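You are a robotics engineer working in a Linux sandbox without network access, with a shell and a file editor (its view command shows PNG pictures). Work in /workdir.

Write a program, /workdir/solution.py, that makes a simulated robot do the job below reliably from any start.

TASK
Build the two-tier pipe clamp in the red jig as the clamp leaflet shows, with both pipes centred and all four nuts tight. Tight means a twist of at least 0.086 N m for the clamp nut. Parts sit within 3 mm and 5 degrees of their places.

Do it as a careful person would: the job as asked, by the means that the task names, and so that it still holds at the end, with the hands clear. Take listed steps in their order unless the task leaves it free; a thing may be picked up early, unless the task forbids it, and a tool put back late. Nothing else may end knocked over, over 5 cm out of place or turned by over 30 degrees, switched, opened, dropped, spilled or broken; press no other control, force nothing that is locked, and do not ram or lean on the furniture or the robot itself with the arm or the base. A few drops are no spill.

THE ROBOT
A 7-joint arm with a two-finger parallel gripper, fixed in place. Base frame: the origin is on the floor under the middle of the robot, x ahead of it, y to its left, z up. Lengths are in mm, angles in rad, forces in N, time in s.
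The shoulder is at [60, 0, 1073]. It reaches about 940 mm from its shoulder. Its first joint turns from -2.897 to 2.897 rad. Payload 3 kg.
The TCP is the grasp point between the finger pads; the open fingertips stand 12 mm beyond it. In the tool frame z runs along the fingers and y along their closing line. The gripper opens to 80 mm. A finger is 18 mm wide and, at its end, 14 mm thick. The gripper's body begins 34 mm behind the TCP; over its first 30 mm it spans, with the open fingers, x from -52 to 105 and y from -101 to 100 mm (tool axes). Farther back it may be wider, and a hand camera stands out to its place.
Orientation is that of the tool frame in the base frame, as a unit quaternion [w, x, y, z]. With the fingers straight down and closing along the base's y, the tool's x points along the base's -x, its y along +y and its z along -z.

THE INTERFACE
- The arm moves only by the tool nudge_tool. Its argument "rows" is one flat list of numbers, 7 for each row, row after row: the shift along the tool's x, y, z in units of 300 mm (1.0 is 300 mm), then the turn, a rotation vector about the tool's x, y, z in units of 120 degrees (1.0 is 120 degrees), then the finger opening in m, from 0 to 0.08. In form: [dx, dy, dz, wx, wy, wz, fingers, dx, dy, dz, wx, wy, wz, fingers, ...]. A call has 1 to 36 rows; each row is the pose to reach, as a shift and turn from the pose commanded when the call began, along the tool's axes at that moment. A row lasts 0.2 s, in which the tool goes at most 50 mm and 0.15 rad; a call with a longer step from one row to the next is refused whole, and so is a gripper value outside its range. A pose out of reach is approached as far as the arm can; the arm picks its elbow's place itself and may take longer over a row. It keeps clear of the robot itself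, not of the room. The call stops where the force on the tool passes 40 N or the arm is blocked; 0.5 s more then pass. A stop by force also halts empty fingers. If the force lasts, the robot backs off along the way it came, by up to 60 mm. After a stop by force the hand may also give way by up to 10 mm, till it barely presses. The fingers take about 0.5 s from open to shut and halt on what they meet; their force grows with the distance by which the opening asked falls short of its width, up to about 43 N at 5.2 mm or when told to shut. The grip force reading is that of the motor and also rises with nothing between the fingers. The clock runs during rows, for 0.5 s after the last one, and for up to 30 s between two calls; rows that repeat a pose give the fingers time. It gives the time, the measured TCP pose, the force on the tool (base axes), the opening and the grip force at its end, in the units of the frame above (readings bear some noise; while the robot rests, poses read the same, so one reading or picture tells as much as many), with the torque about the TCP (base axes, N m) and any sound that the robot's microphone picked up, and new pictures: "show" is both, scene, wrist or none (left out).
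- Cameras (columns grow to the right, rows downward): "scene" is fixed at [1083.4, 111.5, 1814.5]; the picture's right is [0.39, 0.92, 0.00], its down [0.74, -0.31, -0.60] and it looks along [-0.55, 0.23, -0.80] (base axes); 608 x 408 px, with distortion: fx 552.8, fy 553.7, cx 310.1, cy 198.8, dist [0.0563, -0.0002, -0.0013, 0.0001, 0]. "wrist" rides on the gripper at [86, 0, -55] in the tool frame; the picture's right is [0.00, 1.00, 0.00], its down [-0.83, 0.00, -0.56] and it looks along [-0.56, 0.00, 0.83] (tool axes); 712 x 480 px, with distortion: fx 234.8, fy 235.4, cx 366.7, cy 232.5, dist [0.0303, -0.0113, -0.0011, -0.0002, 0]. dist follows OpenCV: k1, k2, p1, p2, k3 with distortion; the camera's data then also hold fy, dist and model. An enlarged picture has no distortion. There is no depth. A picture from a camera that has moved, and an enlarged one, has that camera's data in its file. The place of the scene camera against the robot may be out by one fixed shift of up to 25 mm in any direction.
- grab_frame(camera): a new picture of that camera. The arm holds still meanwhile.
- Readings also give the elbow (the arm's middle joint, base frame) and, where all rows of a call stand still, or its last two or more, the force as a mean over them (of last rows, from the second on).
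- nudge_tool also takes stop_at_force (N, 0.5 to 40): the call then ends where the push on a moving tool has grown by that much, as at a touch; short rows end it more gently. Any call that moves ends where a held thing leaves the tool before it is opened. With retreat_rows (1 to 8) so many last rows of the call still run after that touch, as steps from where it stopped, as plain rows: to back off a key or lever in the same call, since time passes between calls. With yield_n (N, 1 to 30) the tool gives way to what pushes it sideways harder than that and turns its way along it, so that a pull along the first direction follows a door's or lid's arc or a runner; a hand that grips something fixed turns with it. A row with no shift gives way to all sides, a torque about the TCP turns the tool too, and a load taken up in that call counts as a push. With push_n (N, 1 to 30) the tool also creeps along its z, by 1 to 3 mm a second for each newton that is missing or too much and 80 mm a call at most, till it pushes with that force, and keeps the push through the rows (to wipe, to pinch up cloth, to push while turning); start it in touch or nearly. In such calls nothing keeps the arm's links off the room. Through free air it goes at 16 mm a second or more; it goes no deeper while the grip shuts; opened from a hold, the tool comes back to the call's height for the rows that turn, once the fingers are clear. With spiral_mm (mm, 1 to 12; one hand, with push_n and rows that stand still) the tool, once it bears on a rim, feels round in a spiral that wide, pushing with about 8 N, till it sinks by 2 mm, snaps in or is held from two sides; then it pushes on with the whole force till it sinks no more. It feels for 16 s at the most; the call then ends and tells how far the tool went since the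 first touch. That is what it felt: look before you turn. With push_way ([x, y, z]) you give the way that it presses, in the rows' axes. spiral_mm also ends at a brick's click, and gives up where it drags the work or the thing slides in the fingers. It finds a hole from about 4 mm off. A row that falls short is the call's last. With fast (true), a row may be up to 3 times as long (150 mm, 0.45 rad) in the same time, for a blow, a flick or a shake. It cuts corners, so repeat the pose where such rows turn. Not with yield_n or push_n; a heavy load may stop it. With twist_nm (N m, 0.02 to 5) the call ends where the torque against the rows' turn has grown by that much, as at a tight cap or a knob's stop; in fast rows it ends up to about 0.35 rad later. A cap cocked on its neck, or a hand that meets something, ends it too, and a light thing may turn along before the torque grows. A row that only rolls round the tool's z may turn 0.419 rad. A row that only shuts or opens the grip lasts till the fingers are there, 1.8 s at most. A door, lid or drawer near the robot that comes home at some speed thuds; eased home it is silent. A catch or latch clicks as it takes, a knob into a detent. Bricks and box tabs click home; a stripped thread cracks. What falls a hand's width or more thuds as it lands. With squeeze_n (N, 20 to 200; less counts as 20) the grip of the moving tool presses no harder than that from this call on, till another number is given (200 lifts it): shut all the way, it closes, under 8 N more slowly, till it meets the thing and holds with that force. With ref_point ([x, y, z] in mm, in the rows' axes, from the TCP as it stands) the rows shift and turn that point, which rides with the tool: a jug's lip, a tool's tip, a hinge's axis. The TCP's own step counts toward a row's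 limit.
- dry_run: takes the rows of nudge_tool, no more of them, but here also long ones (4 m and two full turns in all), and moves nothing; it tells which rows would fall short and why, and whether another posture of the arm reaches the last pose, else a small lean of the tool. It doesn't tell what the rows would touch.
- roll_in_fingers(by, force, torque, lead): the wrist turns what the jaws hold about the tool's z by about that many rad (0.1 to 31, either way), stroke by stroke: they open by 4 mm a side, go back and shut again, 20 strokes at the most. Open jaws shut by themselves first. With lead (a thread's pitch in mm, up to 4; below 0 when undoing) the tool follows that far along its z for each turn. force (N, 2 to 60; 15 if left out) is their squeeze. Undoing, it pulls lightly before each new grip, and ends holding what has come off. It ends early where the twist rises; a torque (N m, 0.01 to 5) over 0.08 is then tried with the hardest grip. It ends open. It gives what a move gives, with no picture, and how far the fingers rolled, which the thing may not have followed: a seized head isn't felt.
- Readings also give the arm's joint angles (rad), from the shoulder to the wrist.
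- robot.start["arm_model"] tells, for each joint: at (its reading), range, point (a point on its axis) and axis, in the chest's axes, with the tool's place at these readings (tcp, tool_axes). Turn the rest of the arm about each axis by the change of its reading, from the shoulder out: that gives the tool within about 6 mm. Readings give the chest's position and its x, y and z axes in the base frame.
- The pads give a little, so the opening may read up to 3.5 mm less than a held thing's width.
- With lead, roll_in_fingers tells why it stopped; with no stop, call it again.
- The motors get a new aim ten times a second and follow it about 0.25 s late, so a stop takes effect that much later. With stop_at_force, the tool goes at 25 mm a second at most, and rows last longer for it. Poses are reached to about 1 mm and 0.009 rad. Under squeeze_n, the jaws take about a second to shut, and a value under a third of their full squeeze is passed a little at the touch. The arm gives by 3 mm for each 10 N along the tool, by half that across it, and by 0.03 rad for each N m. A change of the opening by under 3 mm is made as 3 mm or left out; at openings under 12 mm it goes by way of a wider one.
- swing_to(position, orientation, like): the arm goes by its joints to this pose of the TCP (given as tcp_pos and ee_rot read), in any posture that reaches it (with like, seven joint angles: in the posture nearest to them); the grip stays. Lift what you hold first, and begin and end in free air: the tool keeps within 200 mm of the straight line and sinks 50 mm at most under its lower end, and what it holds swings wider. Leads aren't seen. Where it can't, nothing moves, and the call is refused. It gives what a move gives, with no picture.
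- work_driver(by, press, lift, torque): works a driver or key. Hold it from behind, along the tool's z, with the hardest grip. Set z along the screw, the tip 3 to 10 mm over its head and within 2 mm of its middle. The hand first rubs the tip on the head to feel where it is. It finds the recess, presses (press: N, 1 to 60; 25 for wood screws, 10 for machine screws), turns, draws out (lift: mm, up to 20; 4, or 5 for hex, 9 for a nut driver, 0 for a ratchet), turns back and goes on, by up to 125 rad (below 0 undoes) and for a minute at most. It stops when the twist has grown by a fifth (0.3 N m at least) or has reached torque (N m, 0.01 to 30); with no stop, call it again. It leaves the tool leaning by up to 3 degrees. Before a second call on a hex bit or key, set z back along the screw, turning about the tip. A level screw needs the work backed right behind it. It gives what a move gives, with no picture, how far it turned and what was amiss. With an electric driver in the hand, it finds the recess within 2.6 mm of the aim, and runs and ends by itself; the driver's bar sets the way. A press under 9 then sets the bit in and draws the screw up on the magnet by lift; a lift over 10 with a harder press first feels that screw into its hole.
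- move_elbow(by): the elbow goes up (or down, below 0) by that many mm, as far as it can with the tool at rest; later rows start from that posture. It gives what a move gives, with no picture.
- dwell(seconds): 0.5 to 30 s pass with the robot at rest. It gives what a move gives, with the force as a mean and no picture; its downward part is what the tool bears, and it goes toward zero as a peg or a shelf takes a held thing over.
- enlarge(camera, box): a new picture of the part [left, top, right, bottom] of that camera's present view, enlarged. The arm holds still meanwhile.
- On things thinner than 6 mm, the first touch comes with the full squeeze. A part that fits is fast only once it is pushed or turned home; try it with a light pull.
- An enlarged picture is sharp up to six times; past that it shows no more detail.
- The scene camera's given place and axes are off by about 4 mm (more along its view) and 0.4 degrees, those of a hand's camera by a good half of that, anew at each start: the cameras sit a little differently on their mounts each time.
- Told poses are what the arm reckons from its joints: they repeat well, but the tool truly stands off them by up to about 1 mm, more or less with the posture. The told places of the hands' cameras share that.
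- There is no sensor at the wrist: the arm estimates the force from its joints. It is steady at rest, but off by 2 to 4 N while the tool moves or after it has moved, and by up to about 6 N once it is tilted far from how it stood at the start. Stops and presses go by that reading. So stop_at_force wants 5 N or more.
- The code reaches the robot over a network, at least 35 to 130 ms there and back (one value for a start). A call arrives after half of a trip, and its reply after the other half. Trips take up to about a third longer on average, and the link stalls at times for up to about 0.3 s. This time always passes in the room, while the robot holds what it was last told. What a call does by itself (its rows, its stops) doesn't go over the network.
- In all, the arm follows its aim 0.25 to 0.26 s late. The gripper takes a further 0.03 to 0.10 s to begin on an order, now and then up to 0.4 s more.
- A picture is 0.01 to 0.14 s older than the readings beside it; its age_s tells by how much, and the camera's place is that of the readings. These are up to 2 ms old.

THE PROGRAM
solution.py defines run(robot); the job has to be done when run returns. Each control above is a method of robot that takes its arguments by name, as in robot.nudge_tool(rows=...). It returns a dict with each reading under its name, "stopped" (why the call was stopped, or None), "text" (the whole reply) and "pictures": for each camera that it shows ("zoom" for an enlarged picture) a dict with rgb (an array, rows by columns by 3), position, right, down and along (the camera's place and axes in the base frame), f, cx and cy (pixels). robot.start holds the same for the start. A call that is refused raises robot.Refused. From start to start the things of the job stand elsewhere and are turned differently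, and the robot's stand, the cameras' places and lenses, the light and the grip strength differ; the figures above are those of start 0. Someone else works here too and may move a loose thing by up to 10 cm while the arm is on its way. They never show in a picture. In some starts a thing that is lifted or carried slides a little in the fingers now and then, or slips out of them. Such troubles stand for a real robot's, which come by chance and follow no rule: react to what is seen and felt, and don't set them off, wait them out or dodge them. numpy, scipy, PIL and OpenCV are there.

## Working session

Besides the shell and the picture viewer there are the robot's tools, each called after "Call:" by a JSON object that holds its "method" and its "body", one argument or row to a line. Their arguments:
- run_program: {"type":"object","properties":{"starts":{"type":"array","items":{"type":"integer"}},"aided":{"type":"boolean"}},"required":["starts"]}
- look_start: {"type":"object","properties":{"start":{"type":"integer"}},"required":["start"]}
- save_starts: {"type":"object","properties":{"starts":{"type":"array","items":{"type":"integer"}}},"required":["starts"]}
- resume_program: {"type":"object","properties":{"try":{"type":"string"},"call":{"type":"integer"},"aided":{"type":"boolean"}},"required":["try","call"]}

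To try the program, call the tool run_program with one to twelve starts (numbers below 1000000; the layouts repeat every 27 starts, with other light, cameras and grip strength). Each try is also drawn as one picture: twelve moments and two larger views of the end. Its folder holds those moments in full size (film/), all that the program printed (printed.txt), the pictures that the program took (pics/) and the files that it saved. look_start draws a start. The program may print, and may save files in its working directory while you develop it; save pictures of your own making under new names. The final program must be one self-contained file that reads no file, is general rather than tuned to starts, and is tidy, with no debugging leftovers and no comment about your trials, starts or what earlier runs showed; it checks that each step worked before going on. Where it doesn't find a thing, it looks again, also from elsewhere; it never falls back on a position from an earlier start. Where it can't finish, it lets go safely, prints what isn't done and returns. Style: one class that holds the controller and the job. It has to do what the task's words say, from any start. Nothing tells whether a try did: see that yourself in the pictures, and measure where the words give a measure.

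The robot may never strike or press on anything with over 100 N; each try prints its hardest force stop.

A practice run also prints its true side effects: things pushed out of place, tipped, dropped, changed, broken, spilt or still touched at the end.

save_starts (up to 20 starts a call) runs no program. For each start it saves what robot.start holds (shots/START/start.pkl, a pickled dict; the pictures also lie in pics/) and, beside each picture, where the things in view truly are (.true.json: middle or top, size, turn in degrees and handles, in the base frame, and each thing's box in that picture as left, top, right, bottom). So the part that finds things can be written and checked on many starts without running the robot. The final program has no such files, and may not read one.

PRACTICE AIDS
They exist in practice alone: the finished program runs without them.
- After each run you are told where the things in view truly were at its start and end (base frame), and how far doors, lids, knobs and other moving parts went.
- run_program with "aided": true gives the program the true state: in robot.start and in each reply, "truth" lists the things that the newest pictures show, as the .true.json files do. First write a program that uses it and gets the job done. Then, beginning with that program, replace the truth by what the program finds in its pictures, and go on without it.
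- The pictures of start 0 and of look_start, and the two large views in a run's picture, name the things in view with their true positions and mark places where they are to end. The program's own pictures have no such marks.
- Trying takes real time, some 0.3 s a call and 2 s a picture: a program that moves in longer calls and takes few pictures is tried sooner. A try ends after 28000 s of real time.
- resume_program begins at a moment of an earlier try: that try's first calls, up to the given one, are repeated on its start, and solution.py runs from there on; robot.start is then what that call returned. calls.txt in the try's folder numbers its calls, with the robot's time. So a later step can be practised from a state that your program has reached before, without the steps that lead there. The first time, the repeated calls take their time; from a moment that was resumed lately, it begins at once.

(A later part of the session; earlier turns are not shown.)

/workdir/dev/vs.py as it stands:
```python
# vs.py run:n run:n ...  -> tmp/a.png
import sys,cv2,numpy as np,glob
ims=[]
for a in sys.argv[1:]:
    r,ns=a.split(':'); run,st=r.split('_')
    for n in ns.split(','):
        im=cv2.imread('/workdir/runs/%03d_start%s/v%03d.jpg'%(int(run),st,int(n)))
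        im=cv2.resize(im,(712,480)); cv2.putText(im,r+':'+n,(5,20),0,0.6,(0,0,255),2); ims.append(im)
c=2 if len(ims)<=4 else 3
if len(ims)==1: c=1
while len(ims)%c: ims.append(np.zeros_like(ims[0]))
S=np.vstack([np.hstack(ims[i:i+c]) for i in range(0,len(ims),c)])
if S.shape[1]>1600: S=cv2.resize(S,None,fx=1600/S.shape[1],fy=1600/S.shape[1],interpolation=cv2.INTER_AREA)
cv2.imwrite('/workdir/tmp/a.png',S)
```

```bash
cd /workdir && cat src/c_vision.py
```

```text
# ---------------------------------------------------------------- pictures and the fitting of shapes to them

def make_view(picture, correction=np.eye(4)):
    """A picture with its camera; the correction turns the told pose of the camera into the measured one."""
    told = pose(picture["position"], Rotation.from_matrix(
        np.column_stack([picture[axis] for axis in ("right", "down", "along")])).as_matrix())
    rgb = np.ascontiguousarray(picture["rgb"], np.uint8)
    focal = np.array([picture["f"], picture.get("fy", picture["f"])])
    centre = np.array([picture["cx"], picture["cy"]]) - 0.5
    if picture.get("dist") is not None:
        matrix = np.array([[focal[0], 0, centre[0]], [0, focal[1], centre[1]], [0, 0, 1]])
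        rgb = cv2.undistort(rgb, matrix, np.array(picture["dist"], float))
    tone = np.log(cv2.GaussianBlur(rgb.astype(np.float32), (0, 0), 0.9) + 40)
    return Record(rgb=rgb, tone=tone, field=edge_field(tone), told=told, camera=told @ correction, focal=focal, centre=centre,
                  size=np.array(rgb.shape[1::-1]), light=np.percentile(rgb[::8, ::8].mean(axis=-1), 60), screens=[])


def project(view, points):
    seen = local(view.camera, points)
    return seen[..., :2] / np.maximum(seen[..., 2:], 1.0) * view.focal + view.centre


def rays(view, pixels):
    plane = (np.asarray(pixels, float) - view.centre) / view.focal
    return unit(np.concatenate([plane, np.ones_like(plane[..., :1])], axis=-1) @ view.camera[:3, :3].T)


def on_level(view, pixels, height):
    way, eye = rays(view, pixels), view.camera[:3, 3]
    return eye + way * (height - eye[2]) / np.minimum(way[..., 2:], -1e-3)


def in_picture(view, pixels, margin=3):
    return np.all((pixels >= margin) & (pixels < view.size - margin), axis=-1)


def pixels_per_mm(view, point):
    return view.focal[0] / max(local(view.camera, point)[2], 20.0)


def sample(image, pixels):
    return cv2.remap(image, pixels.astype(np.float32), None, cv2.INTER_LINEAR, borderMode=cv2.BORDER_REPLICATE)


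def hidden(screen, points, eye):
    """Which of the points a thing hides from the eye."""
    points = local(screen.frame, points)
    sight = local(screen.frame, eye) - points + 1e-9
    low, high = np.sort([(side * screen.shape.half - points) / sight for side in (1, -1)], axis=0)
    enter, leave = np.maximum(low.max(axis=1), 1 / norm(sight)), np.minimum(high.min(axis=1), 1)
    result = enter < leave
    if result.any():
        shares = np.linspace(enter[result], leave[result], 14)[1:-1, :, None]
        result[result] = screen.shape.distance(points[result] + shares * sight[result]).min(axis=0) < 0
    return result


def visible_edges(view, shape, frame):
    """The edge points of a shape that the camera can see: their places, pixels and normals in the picture."""
    eye = local(frame, view.camera[:3, 3])
    edges = [shape.edges]
    for a, b, radius in shape.rods:
        axis = unit(np.subtract(b, a))
        out = eye - a - (eye - a) @ axis * axis
        near = min(radius / max(norm(out), 1e-6), 1.0)
        for side in (1, -1):
            offset = radius * (near * unit(out) + side * np.sqrt(1 - near ** 2) * np.cross(axis, unit(out)))
            edges.append(line(a + offset, b + offset))
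    edges = np.vstack(edges)
    steps = np.array([0.7, 1.5, 3, 5, 8, 12, 18, 26, 36])[:, None, None]
    edges = edges[shape.distance(edges[:, :3] + steps * unit(eye - edges[:, :3])).min(axis=0) > -0.05]
    points, ways = apply(frame, edges[:, :3]), edges[:, 3:] @ frame[:3, :3].T
    pixels = project(view, points)
    keep = in_picture(view, pixels)
    for screen in view.screens:
        keep[keep] = ~hidden(screen, points[keep], view.camera[:3, 3])
    along = unit(project(view, points + 0.1 * ways) - pixels)
    return points[keep], pixels[keep], along[keep, ::-1] * (1, -1)


def find_edges(view, pixels, normals, reach):
    """For each pixel, the offset along its normal to the likeliest edge in the picture, and how sure that is."""
    span = int(np.ceil(reach)) + 6
    offsets = np.arange(-span, span + 1)
    across = pixels[:, None] + offsets[:, None] * normals[:, None]
    along = normals[:, None, ::-1] * (1, -1)
    profile = sum(sample(view.tone, across + k * along) for k in (-2, -1, 0, 1, 2)) / 5
    change = profile[:, 2:] - profile[:, :-2]
    grey = change.mean(axis=-1)
    slope = np.hypot(grey, norm(change - grey[..., None]))
    before, middle, after = slope[:, 4:-6], slope[:, 5:-5], slope[:, 6:-4]
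    shading = np.minimum(slope[:, :-10], slope[:, 10:])
    crisp = np.maximum(middle - shading, 0) ** 2 / (middle + 1e-6) * ((middle >= before) & (middle > after))
    sure = crisp ** 2 / (crisp ** 2 + 0.018 ** 2)
    merit = sure * crisp ** 0.25 * np.exp(-0.5 * (offsets[6:-6] / (0.8 * reach)) ** 2)
    best = np.arange(len(pixels)), merit.argmax(axis=1)
    bend = np.minimum(before[best] - 2 * middle[best] + after[best], -1e-9)
    return offsets[6:-6][best[1]] + np.clip(0.5 * (before[best] - after[best]) / bend, -0.5, 0.5), sure[best]


def robust_step(jacobian, offset, sure, reach, stiffness, pull):
    """Least squares that disregards stray edges; the stiffness holds the step toward the pull."""
    step = np.zeros(jacobian.shape[1])
    for share in (1.0, 0.6, 0.4, 0.3, 0.3):
        weight = sure / (1 + ((offset - jacobian @ step) / max(share * reach, 1.0)) ** 2) ** 2
        weighted = jacobian.T * (weight / (reach / 2) ** 2)
        step = np.linalg.solve(weighted @ jacobian + stiffness, weighted @ offset + stiffness @ pull)
    return step


def nudged(frame, step):
    return pose(frame[:3, 3] + step[:3], turn(step[3:]) @ frame[:3, :3])


# How freely a fit may shift (mm) and turn (rad) a pose along and about x, y and z.
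FREE = (10, 10, 10, 0.3, 0.3, 0.3)
LEVEL = (10, 10, 10, 0.0003, 0.0003, 0.3)
RESTING = (10, 10, 0.05, 0.0003, 0.0003, 0.3)
STANDING = (10, 10, 1, 0.001, 0.001, 0.3)
GRIPPED = (10, 1, 10, 0.03, 0.3, 0.03)
GOOD_FIT, FAIR_FIT, POOR_FIT = 0.68, 0.42, 0.28


def edge_field(tone):
    """The direction of the edge at each pixel, as a doubled angle; its length nears 1 at a clear edge."""
    dx, dy = (cv2.Sobel(tone, cv2.CV_32F, *order, scale=1 / 8) for order in ((1, 0), (0, 1)))
    xx, yy, xy = ((a * b).mean(axis=-1) for a, b in ((dx, dx), (dy, dy), (dx, dy)))
    shading = cv2.erode(cv2.blur(xx + yy, (3, 3)), np.ones((9, 9)))
    return np.dstack([xx - yy, 2 * xy]) / (xx + yy + 8 * shading + 0.013 ** 2)[..., None]


def agreement(field, normals):
    nx, ny = normals.T
    return np.maximum(field[..., 0] * (nx * nx - ny * ny) + field[..., 1] * 2 * nx * ny, 0)


def snap(view, shape, guess):
    """Of many small shifts of a pose across the view, the one in which both its sides and its ends lie on edges."""
    points, _, normals = visible_edges(view, shape, guess)
    if len(points) < 12:
        return guess
    shifts = np.linspace(-12, 12, 19) if shape.long else np.linspace(-8, 8, 33)
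    grid = np.array(list(product(shifts, shifts, np.linspace(-0.08, 0.08, 9) if shape.long else [0])))
    steps = np.hstack([grid[:, :2] @ view.camera[:3, :2].T, grid[:, 2:] * Z])
    moved = points + steps[:, None, :3] + np.cross(steps[:, None, 3:], points - guess[:3, 3])
    rarity = np.sum(normals @ np.linalg.inv(normals.T @ normals + np.eye(2)) * normals, axis=1)
    return nudged(guess, steps[np.argmax(agreement(sample(view.field, project(view, moved)), normals) @ rarity)])


def likeness(view, shape, frame):
    """The share of a shape's edges that the picture bears out, with much weight on its worst side."""
    _, pixels, normals = visible_edges(view, shape, frame)
    if len(pixels) < 12:
        return 0.0
    reach = max(2.0, 0.5 * pixels_per_mm(view, frame[:3, 3]))
    offset, sure = find_edges(view, pixels, normals, reach)
    found = unit(sample(view.field, (pixels + offset[:, None] * normals)[None])[0])
    match = sure * agreement(found, normals) ** 2 * np.exp(-0.5 * (offset / (0.6 * reach)) ** 2)
    outward = normals * np.sign(np.sum(normals * (pixels - pixels.mean(axis=0)), axis=1, keepdims=True))
    sides = np.maximum(outward[::4] @ outward.T, 0) ** 6
    worst = np.min((sides @ match + 2 * match.mean()) / (sides.sum(axis=1) + 2))
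    return float(np.sqrt(worst * match.mean()))


def fit(view, shape, guess, slack=FREE, reaches=(3, 2, 1.2, 0.7, 0.4, 0.3)):
    """The pose near the guess whose edges match the picture best, and its likeness."""
    frame, stiffness = guess, np.diag(1 / np.square(slack))
    for reach_mm in reaches:
        points, pixels, normals = visible_edges(view, shape, frame)
        if len(points) < 12:
            return guess, 0.0
        reach = np.clip(reach_mm * pixels_per_mm(view, frame[:3, 3]), 2.0, 40.0)
        offset, sure = find_edges(view, pixels, normals, reach)
        seen = local(view.camera, points)
        lateral = normals * view.focal / seen[:, 2:]
        slope = np.column_stack([lateral, -np.sum(lateral * seen[:, :2], axis=1) / seen[:, 2]]) @ view.camera[:3, :3].T
        jacobian = np.hstack([slope, np.cross(points - frame[:3, 3], slope)])
        pull = np.r_[guess[:3, 3] - frame[:3, 3], turn_vector(guess[:3, :3] @ frame[:3, :3].T)]
        frame = nudged(frame, robust_step(jacobian, offset, sure, reach, stiffness, pull))
    return frame, likeness(view, shape, frame)


def best_fit(view, shape, guesses, **options):
    return max((fit(view, shape, guess, **options) for guess in guesses), key=itemgetter(1))


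def refit(view, shape, expected, guesses, **options):
    """The fit from the expected pose, unless the one from another guess is clearly better."""
    found = fit(view, shape, expected, **options)
    other = found if found[1] > GOOD_FIT else best_fit(view, shape, [found[0], *guesses], **options)
    return other if other[1] > 1.35 * found[1] else found


def exposure(view, shape, frame):
    """The share of a shape's edges that no other thing hides."""
    clear = altered(view, screens=[])
    return len(visible_edges(view, shape, frame)[0]) / max(len(visible_edges(clear, shape, frame)[0]), 1)
```

```bash
cd /workdir && cat dev/m_faults.py dev/tail.py dev/mk.sh dev/lg.sh
```

```text
MAXSET=45
def MODE(b,log):
    rng=np.random.default_rng(int(b.wide.rgb.sum())); B=ClampBuilder; todo=set(); told=[]
    take,hover,choose=b.take,b.hover,b.choose
    def once(k):
        if k in todo: todo.remove(k); log('INJECT',k); told.append('%d%s'%(len(b.built),k)); return True
    def take2(part,step):
        take(part,step)
        if once('drop'):
            z=part.frame[2,3]+rng.uniform(20,50)-(b.aim@b.held.frame)[2,3]
            b.feel_way(shifted(b.aim,(*rng.uniform(-14,14,2),z))); b.set_fingers(80.); b.move(b.raised(b.aim)); b.set_fingers(0.)
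            raise RuntimeError('left the tool')
    def hover2(step):
        if once('stage'): return None
        if once('jig'):
            a=rng.uniform(0,6.3); b.place_clamp(b.clamp@pose(rng.uniform(30,95)*np.array([np.cos(a),np.sin(a),0]),turn(Z*rng.uniform(-.4,.4))))
        return hover(step)
    def choose2(step):
        if once('flip'): b.flip=len(b.built); b.skip=[p for p in b.loose if p.shape is step.shape and p.frame[2,2]>.5]
        if getattr(b,'flip',-1)==len(b.built):
            choose(step); return max((p for p in b.loose if p.shape is step.shape and all(apart(p.frame,q.frame)[0]>10 for q in b.skip)),key=lambda p:p.frame[2,2])
        return choose(step)
    b.take,b.hover,b.choose=take2,hover2,choose2
    b.calibrate_camera(); b.find_jig(); b.place_clamp(b.jig.frame@IN_JIG); b.survey()
    try:
        for i,s in enumerate(STEPS[:15]):
            todo.clear(); r=rng.random()
            if i==0: todo.add(['drop','stage','jig'][int(r*3)])
            elif i in(2,9) and r<.3: todo.add('flip')
            elif r>.85: todo.add('drop')
            elif r>.73: todo.add('stage')
            elif r>.67: todo.add('jig')
            b.do_step(s)
        b.withdraw()
    finally: print(told)


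# ---- development wrapper (never part of the final program)
import pickle as _pk, time as _tm, traceback as _tb
def _overlay(view,items):
    im=np.ascontiguousarray(np.clip(255*(view.rgb/255.)**0.7,0,255).astype(np.uint8))
    for shape,frame in items:
        for p in visible_edges(view,shape,frame)[1]: cv2.circle(im,(int(p[0]*16),int(p[1]*16)),18,(0,255,255),-1,cv2.LINE_AA,4)
    return im
def run(robot):
    np.set_printoptions(precision=1,suppress=True,linewidth=200)
    L=open('log.txt','w'); B=ClampBuilder; G=globals(); st=Record(n=0,depth=0,b=None,setbacks=[])
    def log(*a): print('%6.1f'%st.b.reply['clock'],*a,file=L,flush=True)
    def P(f,ref=None):
        f=f if ref is None else inverse(ref)@f
        return '%s y%.1f t%.1f'%(f[:3,3],np.degrees(np.arctan2(f[1,0],f[0,0])),np.degrees(tilt_of(f)))
    class R:
        start=robot.start; Refused=robot.Refused
        def __getattr__(s,k):
            def f(**a):
                if _tm.time()-t0>MAXREAL: raise KeyboardInterrupt
                r=getattr(robot,k)(**a); o={x:y for x,y in a.items() if x!='rows'}
                if k=='dry_run' and 'short' in r['text']: log('   DRY',r['text'][:200])
                if k not in('enlarge','grab_frame','dry_run') and (r['stopped'] or set(o)-{'stop_at_force'}):
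                    log('   call',k,o,'->',(r['stopped'] or '')[:70],'t',r['clock'],'tcp',r['tcp_pos'],'F',r['wrist_force'],'T',r['ft_torque'],'gap',r['finger_gap'],'q7',r['joint angles'][6])
                if k=='roll_in_fingers': log('   TEXT',[l for l in r['text'].split('\n') if 'roll' in l])
                if 'sound' in r.get('text','') or 'heard' in r.get('text',''): log('   SOUND',[l for l in r['text'].split('\n') if 'sound' in l or 'heard' in l])
                return r
            return f
    def wrapfit(name):
        f=G[name]
        def g(view,shape,guess,*a,**k):
            if name=='best_fit': guess=list(guess)
            st.depth+=1
            try: r=f(view,shape,guess,*a,**k)
            finally: st.depth-=1
            if not st.depth and hasattr(view,'n') and not getattr(view,'area',0):
                g0=guess[0] if name=='best_fit' else guess; nm=getattr(shape,'name','fingers')
                log('  v%d'%view.n,name,nm,'m%.2f'%r[1],'d',r[0][:3,3]-g0[:3,3],'a%.1f'%np.degrees(apart(r[0],g0)[1]),'at',P(r[0]))
                cv2.imwrite('v%03d.jpg'%view.n,_overlay(view,[(shape,r[0])])[:,:,::-1],[1,80])
                _pk.dump(dict(png=cv2.imencode('.jpg',view.rgb,[1,97,cv2.IMWRITE_JPEG_SAMPLING_FACTOR,cv2.IMWRITE_JPEG_SAMPLING_FACTOR_444])[1],camera=view.camera,focal=view.focal,centre=view.centre,shape=nm,guess=g0,result=r,
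                    screens=[(getattr(t.shape,'name',None) or (t.shape.half[1]-29)*2,t.frame) for t in view.screens]),open('v%03d.pkl'%view.n,'wb'))
            return r
        G[name]=g
    for n in('fit','best_fit','settle'): wrapfit(n)
    def after(name,fn=None):
        f=getattr(B,name)
        def g(s,*a,**k):
            t=_tm.process_time()
            try: r=f(s,*a,**k)
            except Exception as e:
                if name=='try_step': log('SETBACK',repr(e)); st.setbacks.append('%d:%s'%(len(s.built),'staged' if 'as it was held' in str(e) else 'slip' if 'left the tool' in str(e) else 'gone' if 'no longer' in str(e) and 'jig' not in str(e) else str(e)[:60]))
                if name=='try_step' and len(st.setbacks)>=MAXSET: raise KeyboardInterrupt
                raise
            if fn: fn(s,r,_tm.process_time()-t,*a)
            return r
        setattr(B,name,g)
    def looked(s,v,t,*a): st.n+=1; v.n=st.n
    def area(s,v,t,p): v.area=1; log(' area v%d'%v.n,local(s.board.frame,p)); cv2.imwrite('v%03d.jpg'%v.n,v.rgb[:,:,::-1])
    def surveyed(s,r,t):
        log('SURVEY cpu %.1f'%t,{k.name:s.missing(k) for k in KINDS if s.missing(k)},'jig',P(s.jig.frame),'board',P(s.board.frame))
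        for x in s.loose: log('   ',x.shape.name,P(x.frame,s.board.frame),'m%.2f'%x.match)
        _pk.dump(dict(loose=[(x.shape.name,x.frame,x.match) for x in s.loose],jig=s.jig.frame,board=s.board.frame,clutter=s.clutter.astype(np.float16),correction=s.correction),open('survey.pkl','wb'))
    after('look',looked); after('picture_of_area',area); after('survey',surveyed); after('try_step')
    after('plan_grasp',lambda s,g,t,p,step: log(' grasp',p.shape.name,P(p.frame,s.board.frame),'grip',P(inverse(g.tool)@p.frame),'w',g.width,'awk %.1f strain %.1f lean %.2f cost %.1f wt %.1f cpu %.1f'%(awkwardness(p.shape,g),s.strain(g.tool),np.arccos(min(1,-g.tool[2,2])),g.cost,s.wrist_turn(g.tool),t)))
    after('plan_setting_down',lambda s,g,t,step: log(' set down',P(g@s.held.frame,s.board.frame),'cpu %.1f'%t))
    after('take',lambda s,r,t,*a: log(' taken gap',s.reply['finger_gap'],'q',np.array(s.reply['joint angles'])))
    after('feel_way',lambda s,r,t,*a: log('  felt short %.1f'%r,'F',s.reply['wrist_force']))
    after('lower',lambda s,r,t,step,plan: log(' lowered',P(s.tool@s.held.frame,s.clamp@step.frame),'fall',plan.fall,'F',s.reply['wrist_force']))
    after('seating',lambda s,r,t,step: log(' seating',r))
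    after('do_step',lambda s,r,t,step: log('DONE',len(s.built),step.shape.name,'cpu %.1f real %d'%(t,_tm.time()-t0)))
    t0=_tm.time(); st.b=b=B(R())
    try: MODE(b,log)
    except KeyboardInterrupt: log('ABORTED'); print('aborted')
    except Exception: log(_tb.format_exc()); print(_tb.format_exc()[-200:])
    print('built',len(b.built),'real',int(_tm.time()-t0),st.setbacks)
MAXSET,MAXREAL=9,9000
def MODE(b,log): b.build()
#!/bin/bash
# mk.sh final | dev [modefile]
cd /workdir; cat src/*.py > solution.py
if [ "$1" != final ]; then cat dev/tail.py $2 >> solution.py; fi
python3 -c "import solution" && wc -l solution.py
#!/bin/bash
# lg.sh run start from to [maxlines]
sed -n "/$3/,/$4/p" /workdir/runs/$(printf %03d $1)_start$2/log.txt | grep -v "best_fit.* a0.0 at" | sed -E 's/ +/ /g; s/\[ /[/g; s/; the commanded pose is now the measured one//' | cut -c1-${6:-230} | head -${5:-60}
```

```bash
cd /workdir && dev/lg.sh 24 102 "DONE 10" "no thin" 70 200; cat src/d_search.py | sed -n 1,110p
```

```text
 337.0 DONE 10 black half shell cpu 5.2 real 683
 337.0 grasp thin pipe [188.9 108.9 12.4] y179.8 t0.0 grip [-12. 0. 6.] y-180.0 t180.0 w 18 awk 0.6 strain 0.0 lean 0.00 cost 3.6 wt 0.8 cpu 0.3
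 342.1 v111 settle thin pipe m0.67 d [0. -0.1 0.7] a0.0 at [475.6 431. 757.4] y133.3 t0.0
 342.1 grasp thin pipe [189. 108.9 13.1] y179.8 t0.0 grip [-12. 0. 6.] y-180.0 t180.0 w 18 awk 0.6 strain 0.0 lean 0.00 cost 1.9 wt 0.8 cpu 0.2
 347.5 felt short 0.0 F [0.4, -1.4, -1.0]
 349.9 taken gap 17.3 q [0.2 0.5 0.6 2. -0.4 0.8 -1.3]
 349.9 INJECT drop
 355.2 felt short 0.0 F [0.9, -0.4, -1.8]
 359.1 SETBACK RuntimeError('left the tool')
 365.9 area v112 [195. 97.6 0. ]
 365.9 v113 settle thin pipe m0.80 d [-0.1 -0.3 7.9] a0.1 at [464.4 427.2 763.8] y133.2 t0.0
 365.9 v113 best_fit thin pipe m0.34 d [-0.5 0.2 3.3] a0.1 at [464.9 426.7 761.2] y133.2 t0.0
 365.9 grasp thin pipe [184.1 98.2 19.4] y179.8 t0.0 grip [10.6 0. 8.3] y180.0 t168.5 w 18 awk 1.7 strain 0.0 lean 0.20 cost 4.2 wt 0.7 cpu 0.4
 371.7 v114 settle thin pipe m0.78 d [-0.4 -0.1 0.3] a0.0 at [464. 427.1 764. ] y133.3 t0.0
 371.7 v114 best_fit thin pipe m0.42 d [-1.5 1. 5.7] a0.1 at [464.5 426.5 761.5] y133.3 t0.0
 371.7 grasp thin pipe [183.9 97.8 19.6] y179.8 t0.0 grip [10.6 0. 8.3] y180.0 t168.5 w 18 awk 1.7 strain 0.0 lean 0.20 cost 2.9 wt 0.7 cpu 0.2
 374.8 felt short 0.0 F [-0.4, -0.1, -0.1]
 377.3 taken gap 17.5 q [0.4 0.4 0.5 2. -0.6 0.8 -1.1]
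 377.3 v115 fit thin pipe m0.68 d [-0.2 -0.4 -0.2] a0.2 at [10.1 -0.4 7.3] y179.9 t168.4
 379.9 v116 fit thin pipe m0.27 d [-0. 1.3 4. ] a0.4 at [10.2 0.8 11.3] y179.7 t168.0
 379.9 v116 best_fit thin pipe m0.61 d [-0.5 -0.3 -3.6] a3.7 at [9.8 0.5 7.7] y-179.9 t164.4
 379.9 v117 fit stud plate m0.72 d [-0. 0.1 0.1] a0.0 at [264.7 493.9 815. ] y133.0 t0.0
 381.7 v118 fit thin pipe m0.53 d [-0.7 -0.8 3.8] a3.5 at [9.5 -0.3 11.6] y179.8 t167.8
 381.7 v118 best_fit thin pipe m0.75 d [2.8 0.5 6.4] a4.6 at [12.2 0.3 18. ] y-179.8 t163.2
 381.7 v119 fit stud plate m0.76 d [0.3 0. -0. ] a0.0 at [265. 493.9 814.9] y133.0 t0.0
 383.7 v120 fit thin pipe m0.35 d [0.1 0.2 0.1] a0.2 at [7.6 0.5 16.7] y-179.7 t163.4
 383.7 v120 best_fit thin pipe m0.77 d [15.1 0.1 4.6] a0.1 at [22.8 0.5 21.3] y-179.8 t163.5
 383.7 v121 fit stud plate m0.69 d [-0.4 0.1 0. ] a0.0 at [264.6 494.1 815. ] y133.0 t0.0
 385.4 v122 fit thin pipe m0.51 d [-3.6 0.3 -0.7] a0.5 at [19.1 0.8 20.5] y-179.8 t164.0
 385.4 v123 fit stud plate m0.75 d [0. -0.1 -0.1] a0.0 at [264.7 493.9 814.9] y133.0 t0.0
 389.3 felt short 0.0 F [1.1, 0.4, -1.4]
 389.3 lowered [0.1 0.4 0.1] y0.0 t0.1 fall 0.0 F [1.1, 0.4, -1.4]
 394.2 v124 fit stud plate m0.66 d [0.5 -0.2 -0.1] a0.1 at [265.1 493.7 814.8] y133.0 t0.1
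 394.2 v125 best_fit thin pipe m0.48 d [-18.5 20.2 -0.7] a0.1 at [254.8 505.1 831.1] y133.1 t0.0
 396.2 v126 fit stud plate m0.58 d [-0.3 0.5 -0.1] a0.1 at [264.9 494.2 814.7] y132.9 t0.1
 396.2 v127 best_fit thin pipe m0.22 d [-16.2 18.2 -1.4] a0.2 at [256.8 503.7 830.3] y133.2 t0.0
 396.2 v127 fit thin pipe m0.45 d [-2.3 2.9 6.6] a5.4 at [254.5 506.6 836.9] y133.3 t5.4
 396.2 v127 best_fit thin pipe m0.45 d [-0.1 0.1 0.3] a0.4 at [254.4 506.7 837.2] y133.3 t5.8
 396.2 seating None
 396.2 SETBACK RuntimeError('the thin pipe does not sit in its place')
 398.0 grasp thin pipe [-17.9 0.4 92.6] y179.9 t5.4 grip [-12. 0. 6.] y180.0 t180.0 w 18 awk 0.8 strain 0.0 lean 0.09 cost 2.1 wt 0.4 cpu 0.2
 401.6 v128 settle thin pipe m0.50 d [-0.5 -0.3 -6.2] a5.4 at [254. 506.2 830.8] y133.1 t0.0
 401.6 v128 best_fit thin pipe m0.25 d [-5.5 -1.8 -0.3] a3.5 at [197.7 555.8 763.4] y132.1 t0.0
 401.6 SETBACK RuntimeError('the thin pipe was no longer where it had been seen')
 407.9 area v129 [-10.7 0.4 -0. ]
 407.9 v130 settle thin pipe m0.77 d [-3.7 3.5 1.1] a5.9 at [231.2 527. 756.5] y133.1 t5.9
 407.9 v130 best_fit thin pipe m0.63 d [-0.5 -1.6 0.9] a1.2 at [230. 528.4 758.3] y133.3 t0.0
 407.9 v131 settle thin pipe m0.60 d [-6. 5.3 -12.7] a0.4 at [231.5 526.7 763.2] y133.1 t0.0
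 407.9 v131 best_fit thin pipe m0.59 d [0.4 0.4 0.2] a0.5 at [229.9 528.1 758.6] y132.8 t0.0
 407.9 v132 settle thin pipe m0.25 d [4.2 -8.2 -7. ] a0.2 at [258.5 496.8 809. ] y132.8 t0.0
 407.9 v133 settle thin pipe m0.37 d [-0.3 -0.1 -2.1] a0.1 at [254.6 504.7 832.8] y133.1 t0.0
 407.9 v134 settle thin pipe m0.23 d [-1.3 15. 13.1] a0.1 at [259.2 515.5 874.9] y133.1 t0.0
 407.9 v134 best_fit thin pipe m0.19 d [-2.4 33.5 -2.3] a1.3 at [257.4 533. 755.6] y134.2 t0.0
 413.9 area v135 [-0. -105. -0.]
 416.3 area v136 [0. 115. 0.]
 419.2 area v137 [-290. -105. 0.]
 421.6 area v138 [-290. 115. -0.]
 428.2 area v139 [290. -105. -0.]
 430.2 area v140 [290. 115. -0.]
 433.4 area v141 [-1.8 -0.6 15.4]
 433.4 v142 settle thin pipe m0.77 d [-1.9 1.8 -0.1] a4.5 at [232.5 528.9 755.2] y133.1 t4.5
 433.4 v142 best_fit thin pipe m0.71 d [-0.7 -1.3 0.4] a1.1 at [232.2 529.3 758.8] y133.1 t0.0
 433.4 v143 settle thin pipe m0.87 d [-4.7 5.1 -23.6] a5.9 at [231.7 530. 751.3] y133.0 t5.9
 433.4 v143 best_fit thin pipe m0.75 d [-1.1 -0.6 -0.9] a1.1 at [231.8 529.9 757.4] y133.0 t0.0
 433.4 v144 settle thin pipe m0.25 d [0.3 0.9 -9.2] a6.9 at [313.9 470.3 766.7] y131.2 t0.0
 433.4 v144 best_fit thin pipe m0.27 d [-2. -0.5 -1. ] a2.1 at [310.2 475.9 757.8] y130.8 t0.0
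 433.4 v145 settle thin pipe m0.33 d [0.2 -0.9 5.3] a0.1 at [310.3 468.5 801.1] y132.4 t10.5
 433.4 v145 best_fit thin pipe m0.14 d [-0.1 0.4 -0.1] a0.2 at [323.1 461.3 758.3] y131.0 t0.0
 433.4 v146 settle thin pipe m0.31 d [10.8 -8.7 15.4] a0.8 at [255.4 506.1 830.8] y133.8 t0.0
 433.4 v146 best_fit thin pipe m0.66 d [-1.1 -0.9 -0. ] a1.4 at [234.4 531.1 759.7] y135.0 t0.0
# ---------------------------------------------------------------- finding things in a picture

def tints(rgb):
    """How reddish and how yellowish colours are, whatever their brightness."""
    tone = np.log(np.asarray(rgb, np.float32) + 8)
    return tone[..., :2] - tone[..., 1:]


def has_colour(rgb, colour):
    low, high = TINT_RANGES[colour]
    return np.all((tints(rgb) > low) & (tints(rgb) < high), axis=-1)


TINT_RANGES = {"red": ((0.33, -0.25), (2, 0.17)), "wood": ((0.06, 0.15), (0.42, 0.45)),
               "gold": ((-0.1, 0.42), (0.4, 1.5)), "green": ((-2, 0.1), (-0.2, 1.5)),
               "black": ((-0.2, -0.22), (0.12, 0.13)), "steel": ((-0.2, -0.22), (0.12, 0.13))}


def looks_like(view, shape, frame):
    """Whether the picture shows the part's colour there; a pipe must also shine, and a steel plate stand out."""
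    cube = np.stack(np.meshgrid(*[np.linspace(-0.96, 0.96, 15)] * 3), axis=-1).reshape(-1, 3) * shape.half
    corner = np.r_[shape.half[:2] + 10, shape.face]
    ring = mirrored([line(corner * start, corner, 8) for start in ((0, 1, 1), (1, 0, 1))])[:, :3]
    body = cube[shape.distance(cube) < (-3 if shape.round else -0.8)]
    pixels = [project(view, apply(frame, points)) for points in (body, ring)]
    if min(in_picture(view, some).mean() for some in pixels) < 0.3:
        return False
    inside, around = (sample(view.rgb, some[in_picture(view, some)][None])[0] + 1.0 for some in pixels)
    colour = np.median(inside, axis=0)
    shade = colour.mean() / view.light
    if shape.round:
        stands_out = np.divide(*np.percentile(inside.mean(axis=1), (92, 8))) > 1.12
    else:
        stands_out = shape is NUT or np.mean(norm(np.log(around / colour)) > 0.12) > 0.5
    neutral = {"black": shade < 0.95, "steel": shade > 0.6 and stands_out}
    return has_colour(colour, shape.colour) and neutral.get(shape.colour, True)


def level_grid(low, high, cell, height):
    x, y = np.meshgrid(*(np.arange(a, b, cell) for a, b in zip(low[:2], high[:2])))
    return np.stack([x, y, np.full_like(x, height, float)], axis=-1)


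def rectangle(points):
    """The least level rectangle round some points: its pose, with x along its length, and its two sizes."""
    middle, sizes, degrees = cv2.minAreaRect(points[:, :2].astype(np.float32))
    yaw = np.radians(degrees) + (np.pi / 2 if sizes[0] < sizes[1] else 0)
    return pose((*middle, points[0, 2]), turn(Z * yaw)), max(sizes), min(sizes)


def red_patches(view):
    """Rough poses for the jig: red patches, those amid wood first, as far away as their size tells."""
    smooth = cv2.GaussianBlur(view.rgb, (0, 0), 1.2)
    labels, _ = ndimage.label(ndimage.binary_opening(has_colour(smooth, "red")))
    found = []
    for label in np.flatnonzero(np.bincount(labels.ravel()) > 300)[1:]:
        patch = labels == label
        around = ndimage.binary_dilation(patch, iterations=int(np.sqrt(patch.sum()) / 5)) & ~patch
        wooden = has_colour(smooth[around], "wood").mean()
        eye = view.camera[:3, 3]
        frame, length, width = rectangle(on_level(view, np.argwhere(patch)[:, ::-1], eye[2] - 1000))
        if wooden > 0.3 and 0.4 < width / length < 0.85:
            scale = 2.02 * np.sqrt(JIG.half[0] * JIG.half[1] / (length * width))
            found.append((wooden, pose(eye + (frame[:3, 3] - eye) * scale, frame[:3, :3])))
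    return [frame for _, frame in sorted(found, key=lambda patch: -patch[0])]


def board_around(view, jig):
    """The pose of the wooden board under the jig, and its likeness."""
    grid = level_grid(jig[:3, 3] - 450, jig[:3, 3] + 450, 2, jig[2, 3] - JIG.half[2])
    pixels = project(view, grid)
    wood = has_colour(sample(cv2.GaussianBlur(view.rgb, (0, 0), 1), pixels), "wood") & in_picture(view, pixels)
    labels, patches = ndimage.label(ndimage.binary_opening(wood, iterations=2))
    if not patches:
        return jig, 0.0
    near = np.bincount(labels[norm(grid - jig[:3, 3]) < 150], minlength=patches + 1)
    near[0] = 0
    top = rectangle(grid[near[labels] >= 0.15 * near.max()])[0]
    guesses = [top @ pose((x, y, -BOARD.half[2])) for x, y in product((0, -25, 25), (0, -15, 15))]
    return best_fit(view, BOARD, guesses, slack=RESTING, reaches=(14, 9, 6, 4, 3))


def outline_matches(view, shape, ground, lie=np.eye(3), most=10):
    """The poses in which a shape that lies like this on the ground matches the picture's edges best."""
    flat, rise = lie[2, 2] > 0.99, np.abs(lie[2]) @ shape.half
    face = shape.face if flat else rise / 2
    above = Record(camera=pose(Z * 400, np.diag([1, -1, -1])), focal=1, centre=9, size=18, screens=[])
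    points, _, normals = visible_edges(above, shape, pose(rotation=lie))
    on_face = np.abs(points[:, 2] - face) < 13
    points, angles = points[on_face], -np.arctan2(*normals[on_face].T[::-1])

    fine, coarse, height = 0.75, int(np.ceil(shape.half.max() / 25)), ground + rise + face
    seen, eye = on_level(view, CORNERS[::2, :2].clip(0) * view.size, height), view.camera[:3, 3]
    grid = level_grid(np.maximum(seen.min(axis=0), eye - 450), np.minimum(seen.max(axis=0), eye + 450), fine, height)
    if min(grid.shape[:2]) < 20:
        return []
    pixels = project(view, grid)
    field = edge_field(sample(view.tone, pixels)) * in_picture(view, pixels)[..., None]
    field, grid = cv2.GaussianBlur(field, (0, 0), 0.5 * coarse)[::coarse, ::coarse], grid[::coarse, ::coarse]
    points = points / (fine * coarse)
    rim = int(norm(points[:, :2]).max()) + 2
    field = np.pad(field, ((rim, rim), (rim, rim), (0, 0)))

    period = shape.period if flat else 2 * np.pi
    yaws, scores = np.linspace(0, period, int(period * rim / 2.6) + 1, endpoint=False), []
    for yaw in yaws:
        stencil = np.zeros((2 * rim + 1, 2 * rim + 1, 2), np.float32)
        columns, rows, _ = np.rint(points @ turn(Z * yaw).T + rim).astype(int).T
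        np.add.at(stencil, (rows, columns), np.column_stack([np.cos(2 * (angles + yaw)), np.sin(2 * (angles + yaw))]))
        scores.append(cv2.matchTemplate(field, stencil / len(points), cv2.TM_CCORR))
```

```bash
cd /workdir && python3 dev/vs.py 24_102:115,116,118,120,122,125 && grep -h "fit thin pipe\|fit thick pipe" runs/021_start*/log.txt | grep -v "best_fit.* a0.0 at" | grep " t1[67][0-9]\| t180" | sed -E 's/ +/ /g; s/\[ /[/g' | cut -c1-130 | head -70
```

```text
 161.8 v64 fit thick pipe m0.72 d [0.6 -0. 0.4] a0.3 at [-12. -0. 6.5] y0.1 t179.8
 163.6 v65 fit thick pipe m0.74 d [0.7 0.1 -0.3] a0.1 at [-11.9 0.1 6.2] y0.1 t179.7
 163.8 v76 fit thick pipe m0.71 d [0.3 0.1 -0.1] a0.1 at [-11.4 0.1 5.7] y179.9 t179.9
 165.2 v77 fit thick pipe m0.70 d [0.7 -0.5 -0.2] a0.1 at [-10.9 -0.4 5.5] y179.8 t179.9
 324.3 v118 fit thin pipe m0.75 d [-0.1 -0.4 -1.2] a0.3 at [-11. -0.4 4.4] y-179.7 t180.0
 326.3 v119 fit thin pipe m0.65 d [-0. 0.3 0. ] a0.6 at [-11. -0.1 4.5] y-179.8 t179.4
 162.2 v68 fit thick pipe m0.64 d [0.3 0.2 -0.5] a0.2 at [-12. 0.2 6. ] y-179.9 t179.6
 164.3 v69 fit thick pipe m0.62 d [0.3 -0.1 -1.3] a1.2 at [-12. 0. 4.6] y-179.8 t179.2
 332.9 v114 fit thin pipe m0.66 d [-0.9 -0. -1.2] a0.2 at [-12.7 -0. 5.2] y-179.8 t179.9
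 335.4 v115 fit thin pipe m0.53 d [-0.5 0.1 0.3] a0.9 at [-12.3 0.1 5.5] y-179.8 t179.2
 173.7 v77 fit thick pipe m0.73 d [-0.4 0.4 -0.5] a0.1 at [-12.8 0.4 4.8] y0.0 t179.9
 175.2 v78 fit thick pipe m0.65 d [1. 0.7 -0.2] a0.0 at [-11.4 1.1 4.6] y-0.0 t179.9
 342.7 v119 fit thin pipe m0.88 d [-0.1 0.4 -1.2] a0.2 at [11.9 0.4 4.8] y0.2 t179.7
 345.4 v120 fit thin pipe m0.73 d [-0.1 0.4 -0.1] a0.2 at [11.9 0.8 4.7] y0.2 t179.9
 185.9 v74 fit thick pipe m0.66 d [0.7 -0.1 -0. ] a0.3 at [-11. -0.1 6.2] y0.0 t179.9
 188.5 v75 fit thick pipe m0.72 d [-0.1 -0.2 -0.3] a0.4 at [-11.7 -0.3 5.9] y0.1 t179.7
 373.1 v118 fit thin pipe m0.62 d [-0.3 0.4 -0.9] a0.1 at [-11.9 0.4 4.9] y-180.0 t179.8
 373.1 v118 best_fit thin pipe m0.63 d [-0. 0. 0.1] a0.1 at [-11.9 0.4 5. ] y-180.0 t179.9
 375.6 v119 fit thin pipe m0.61 d [-0.3 0.1 -0. ] a0.3 at [-11.8 0.5 4.9] y180.0 t179.9
 168.9 v66 fit thick pipe m0.68 d [-0.3 -0. 0.1] a0.2 at [-11.8 -0. 6.7] y180.0 t179.8
 170.7 v67 fit thick pipe m0.68 d [-0.4 0.1 -0.4] a0.1 at [-11.9 0.1 6.4] y-180.0 t180.0
 330.6 v108 fit thin pipe m0.82 d [1.1 -0.2 -0.5] a0.1 at [12.9 -0.2 6. ] y-179.9 t179.7
 332.7 v109 fit thin pipe m0.82 d [1. 0.3 -0.7] a0.1 at [12.8 0.1 5.3] y-179.9 t179.6
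 185.9 v69 fit thick pipe m0.63 d [0.3 0.3 0.3] a0.3 at [-12.1 0.3 5.5] y-179.8 t179.8
 185.9 v69 best_fit thick pipe m0.63 d [-0. 0. -0.1] a0.1 at [-12.1 0.4 5.4] y-179.9 t179.7
 188.5 v70 fit thick pipe m0.62 d [0.2 -0.6 -0.9] a0.9 at [-12.1 -0.3 4.6] y-179.8 t178.9
 355.6 v111 fit thin pipe m0.60 d [0.2 -0.4 -0.1] a0.4 at [-10.8 -0.4 7.7] y-180.0 t168.9
 358.6 v112 fit thin pipe m0.55 d [0.3 0.3 0.7] a0.3 at [-10.8 -0.1 8.4] y180.0 t168.6
 166.5 v68 fit thick pipe m0.70 d [-0.2 0.2 0.1] a0.3 at [-12.6 0.2 7. ] y179.9 t179.8
 168.9 v69 fit thick pipe m0.67 d [0.2 -0.1 -0.5] a0.5 at [-12.1 0.1 6.5] y179.8 t179.8
 358.9 v113 fit thin pipe m0.77 d [-0.1 0.1 -0.4] a0.2 at [12.4 0.1 5.2] y0.1 t179.9
 361.6 v114 fit thin pipe m0.69 d [-0.4 0. -0.4] a0.4 at [12.1 0.1 4.9] y0.0 t179.7
 192.1 v81 fit thick pipe m0.74 d [0.2 -0.3 -0.4] a0.4 at [-11.9 -0.3 5.1] y0.1 t179.7
 193.8 v82 fit thick pipe m0.68 d [0.3 0.4 -0. ] a0.0 at [-11.7 0.1 5.1] y0.0 t179.7
 371.7 v124 fit thin pipe m0.61 d [0.2 0.3 -0.8] a0.3 at [11.1 0.3 7.8] y179.8 t162.8
 371.7 v124 best_fit thin pipe m0.65 d [6.3 -0.7 5.4] a4.6 at [17.5 -0.4 13.1] y179.2 t162.2
 374.3 v125 fit thin pipe m0.80 d [0.5 -0. 1.7] a0.1 at [11.4 0.3 9.5] y179.9 t179.9
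 157.3 v64 fit thick pipe m0.75 d [0.1 -0. 0. ] a0.1 at [-12.4 -0. 5.5] y0.1 t179.7
 159.0 v65 fit thick pipe m0.72 d [0.2 0.5 -0.2] a0.3 at [-12.3 0.4 5.3] y0.0 t179.5
 319.0 v106 fit thin pipe m0.72 d [-0.1 -0.1 -0.1] a0.2 at [-11.8 -0.1 6.2] y179.8 t180.0
 320.9 v107 fit thin pipe m0.69 d [0.1 0.4 -1.1] a0.7 at [-11.6 0.4 5.1] y179.7 t179.3
 213.1 v97 fit thick pipe m0.50 d [-0.2 0.3 -0.3] a0.0 at [-11.9 0.3 6. ] y-180.0 t179.9
 213.1 v97 best_fit thick pipe m0.54 d [-0.3 0.2 0.8] a0.9 at [-12.2 0.4 6.8] y-179.7 t179.0
 215.2 v98 fit thick pipe m0.69 d [-0.2 -0.8 -0.2] a0.2 at [-11.9 -0.5 5.8] y-179.9 t179.8
 486.9 v149 fit thin pipe m0.70 d [-1.1 0.3 -0.7] a0.2 at [-12.4 0.3 4.7] y179.9 t179.8
 488.8 v150 fit thin pipe m0.66 d [-0.8 -0.4 -0.1] a0.3 at [-12.1 -0.1 4.6] y179.9 t180.0
```

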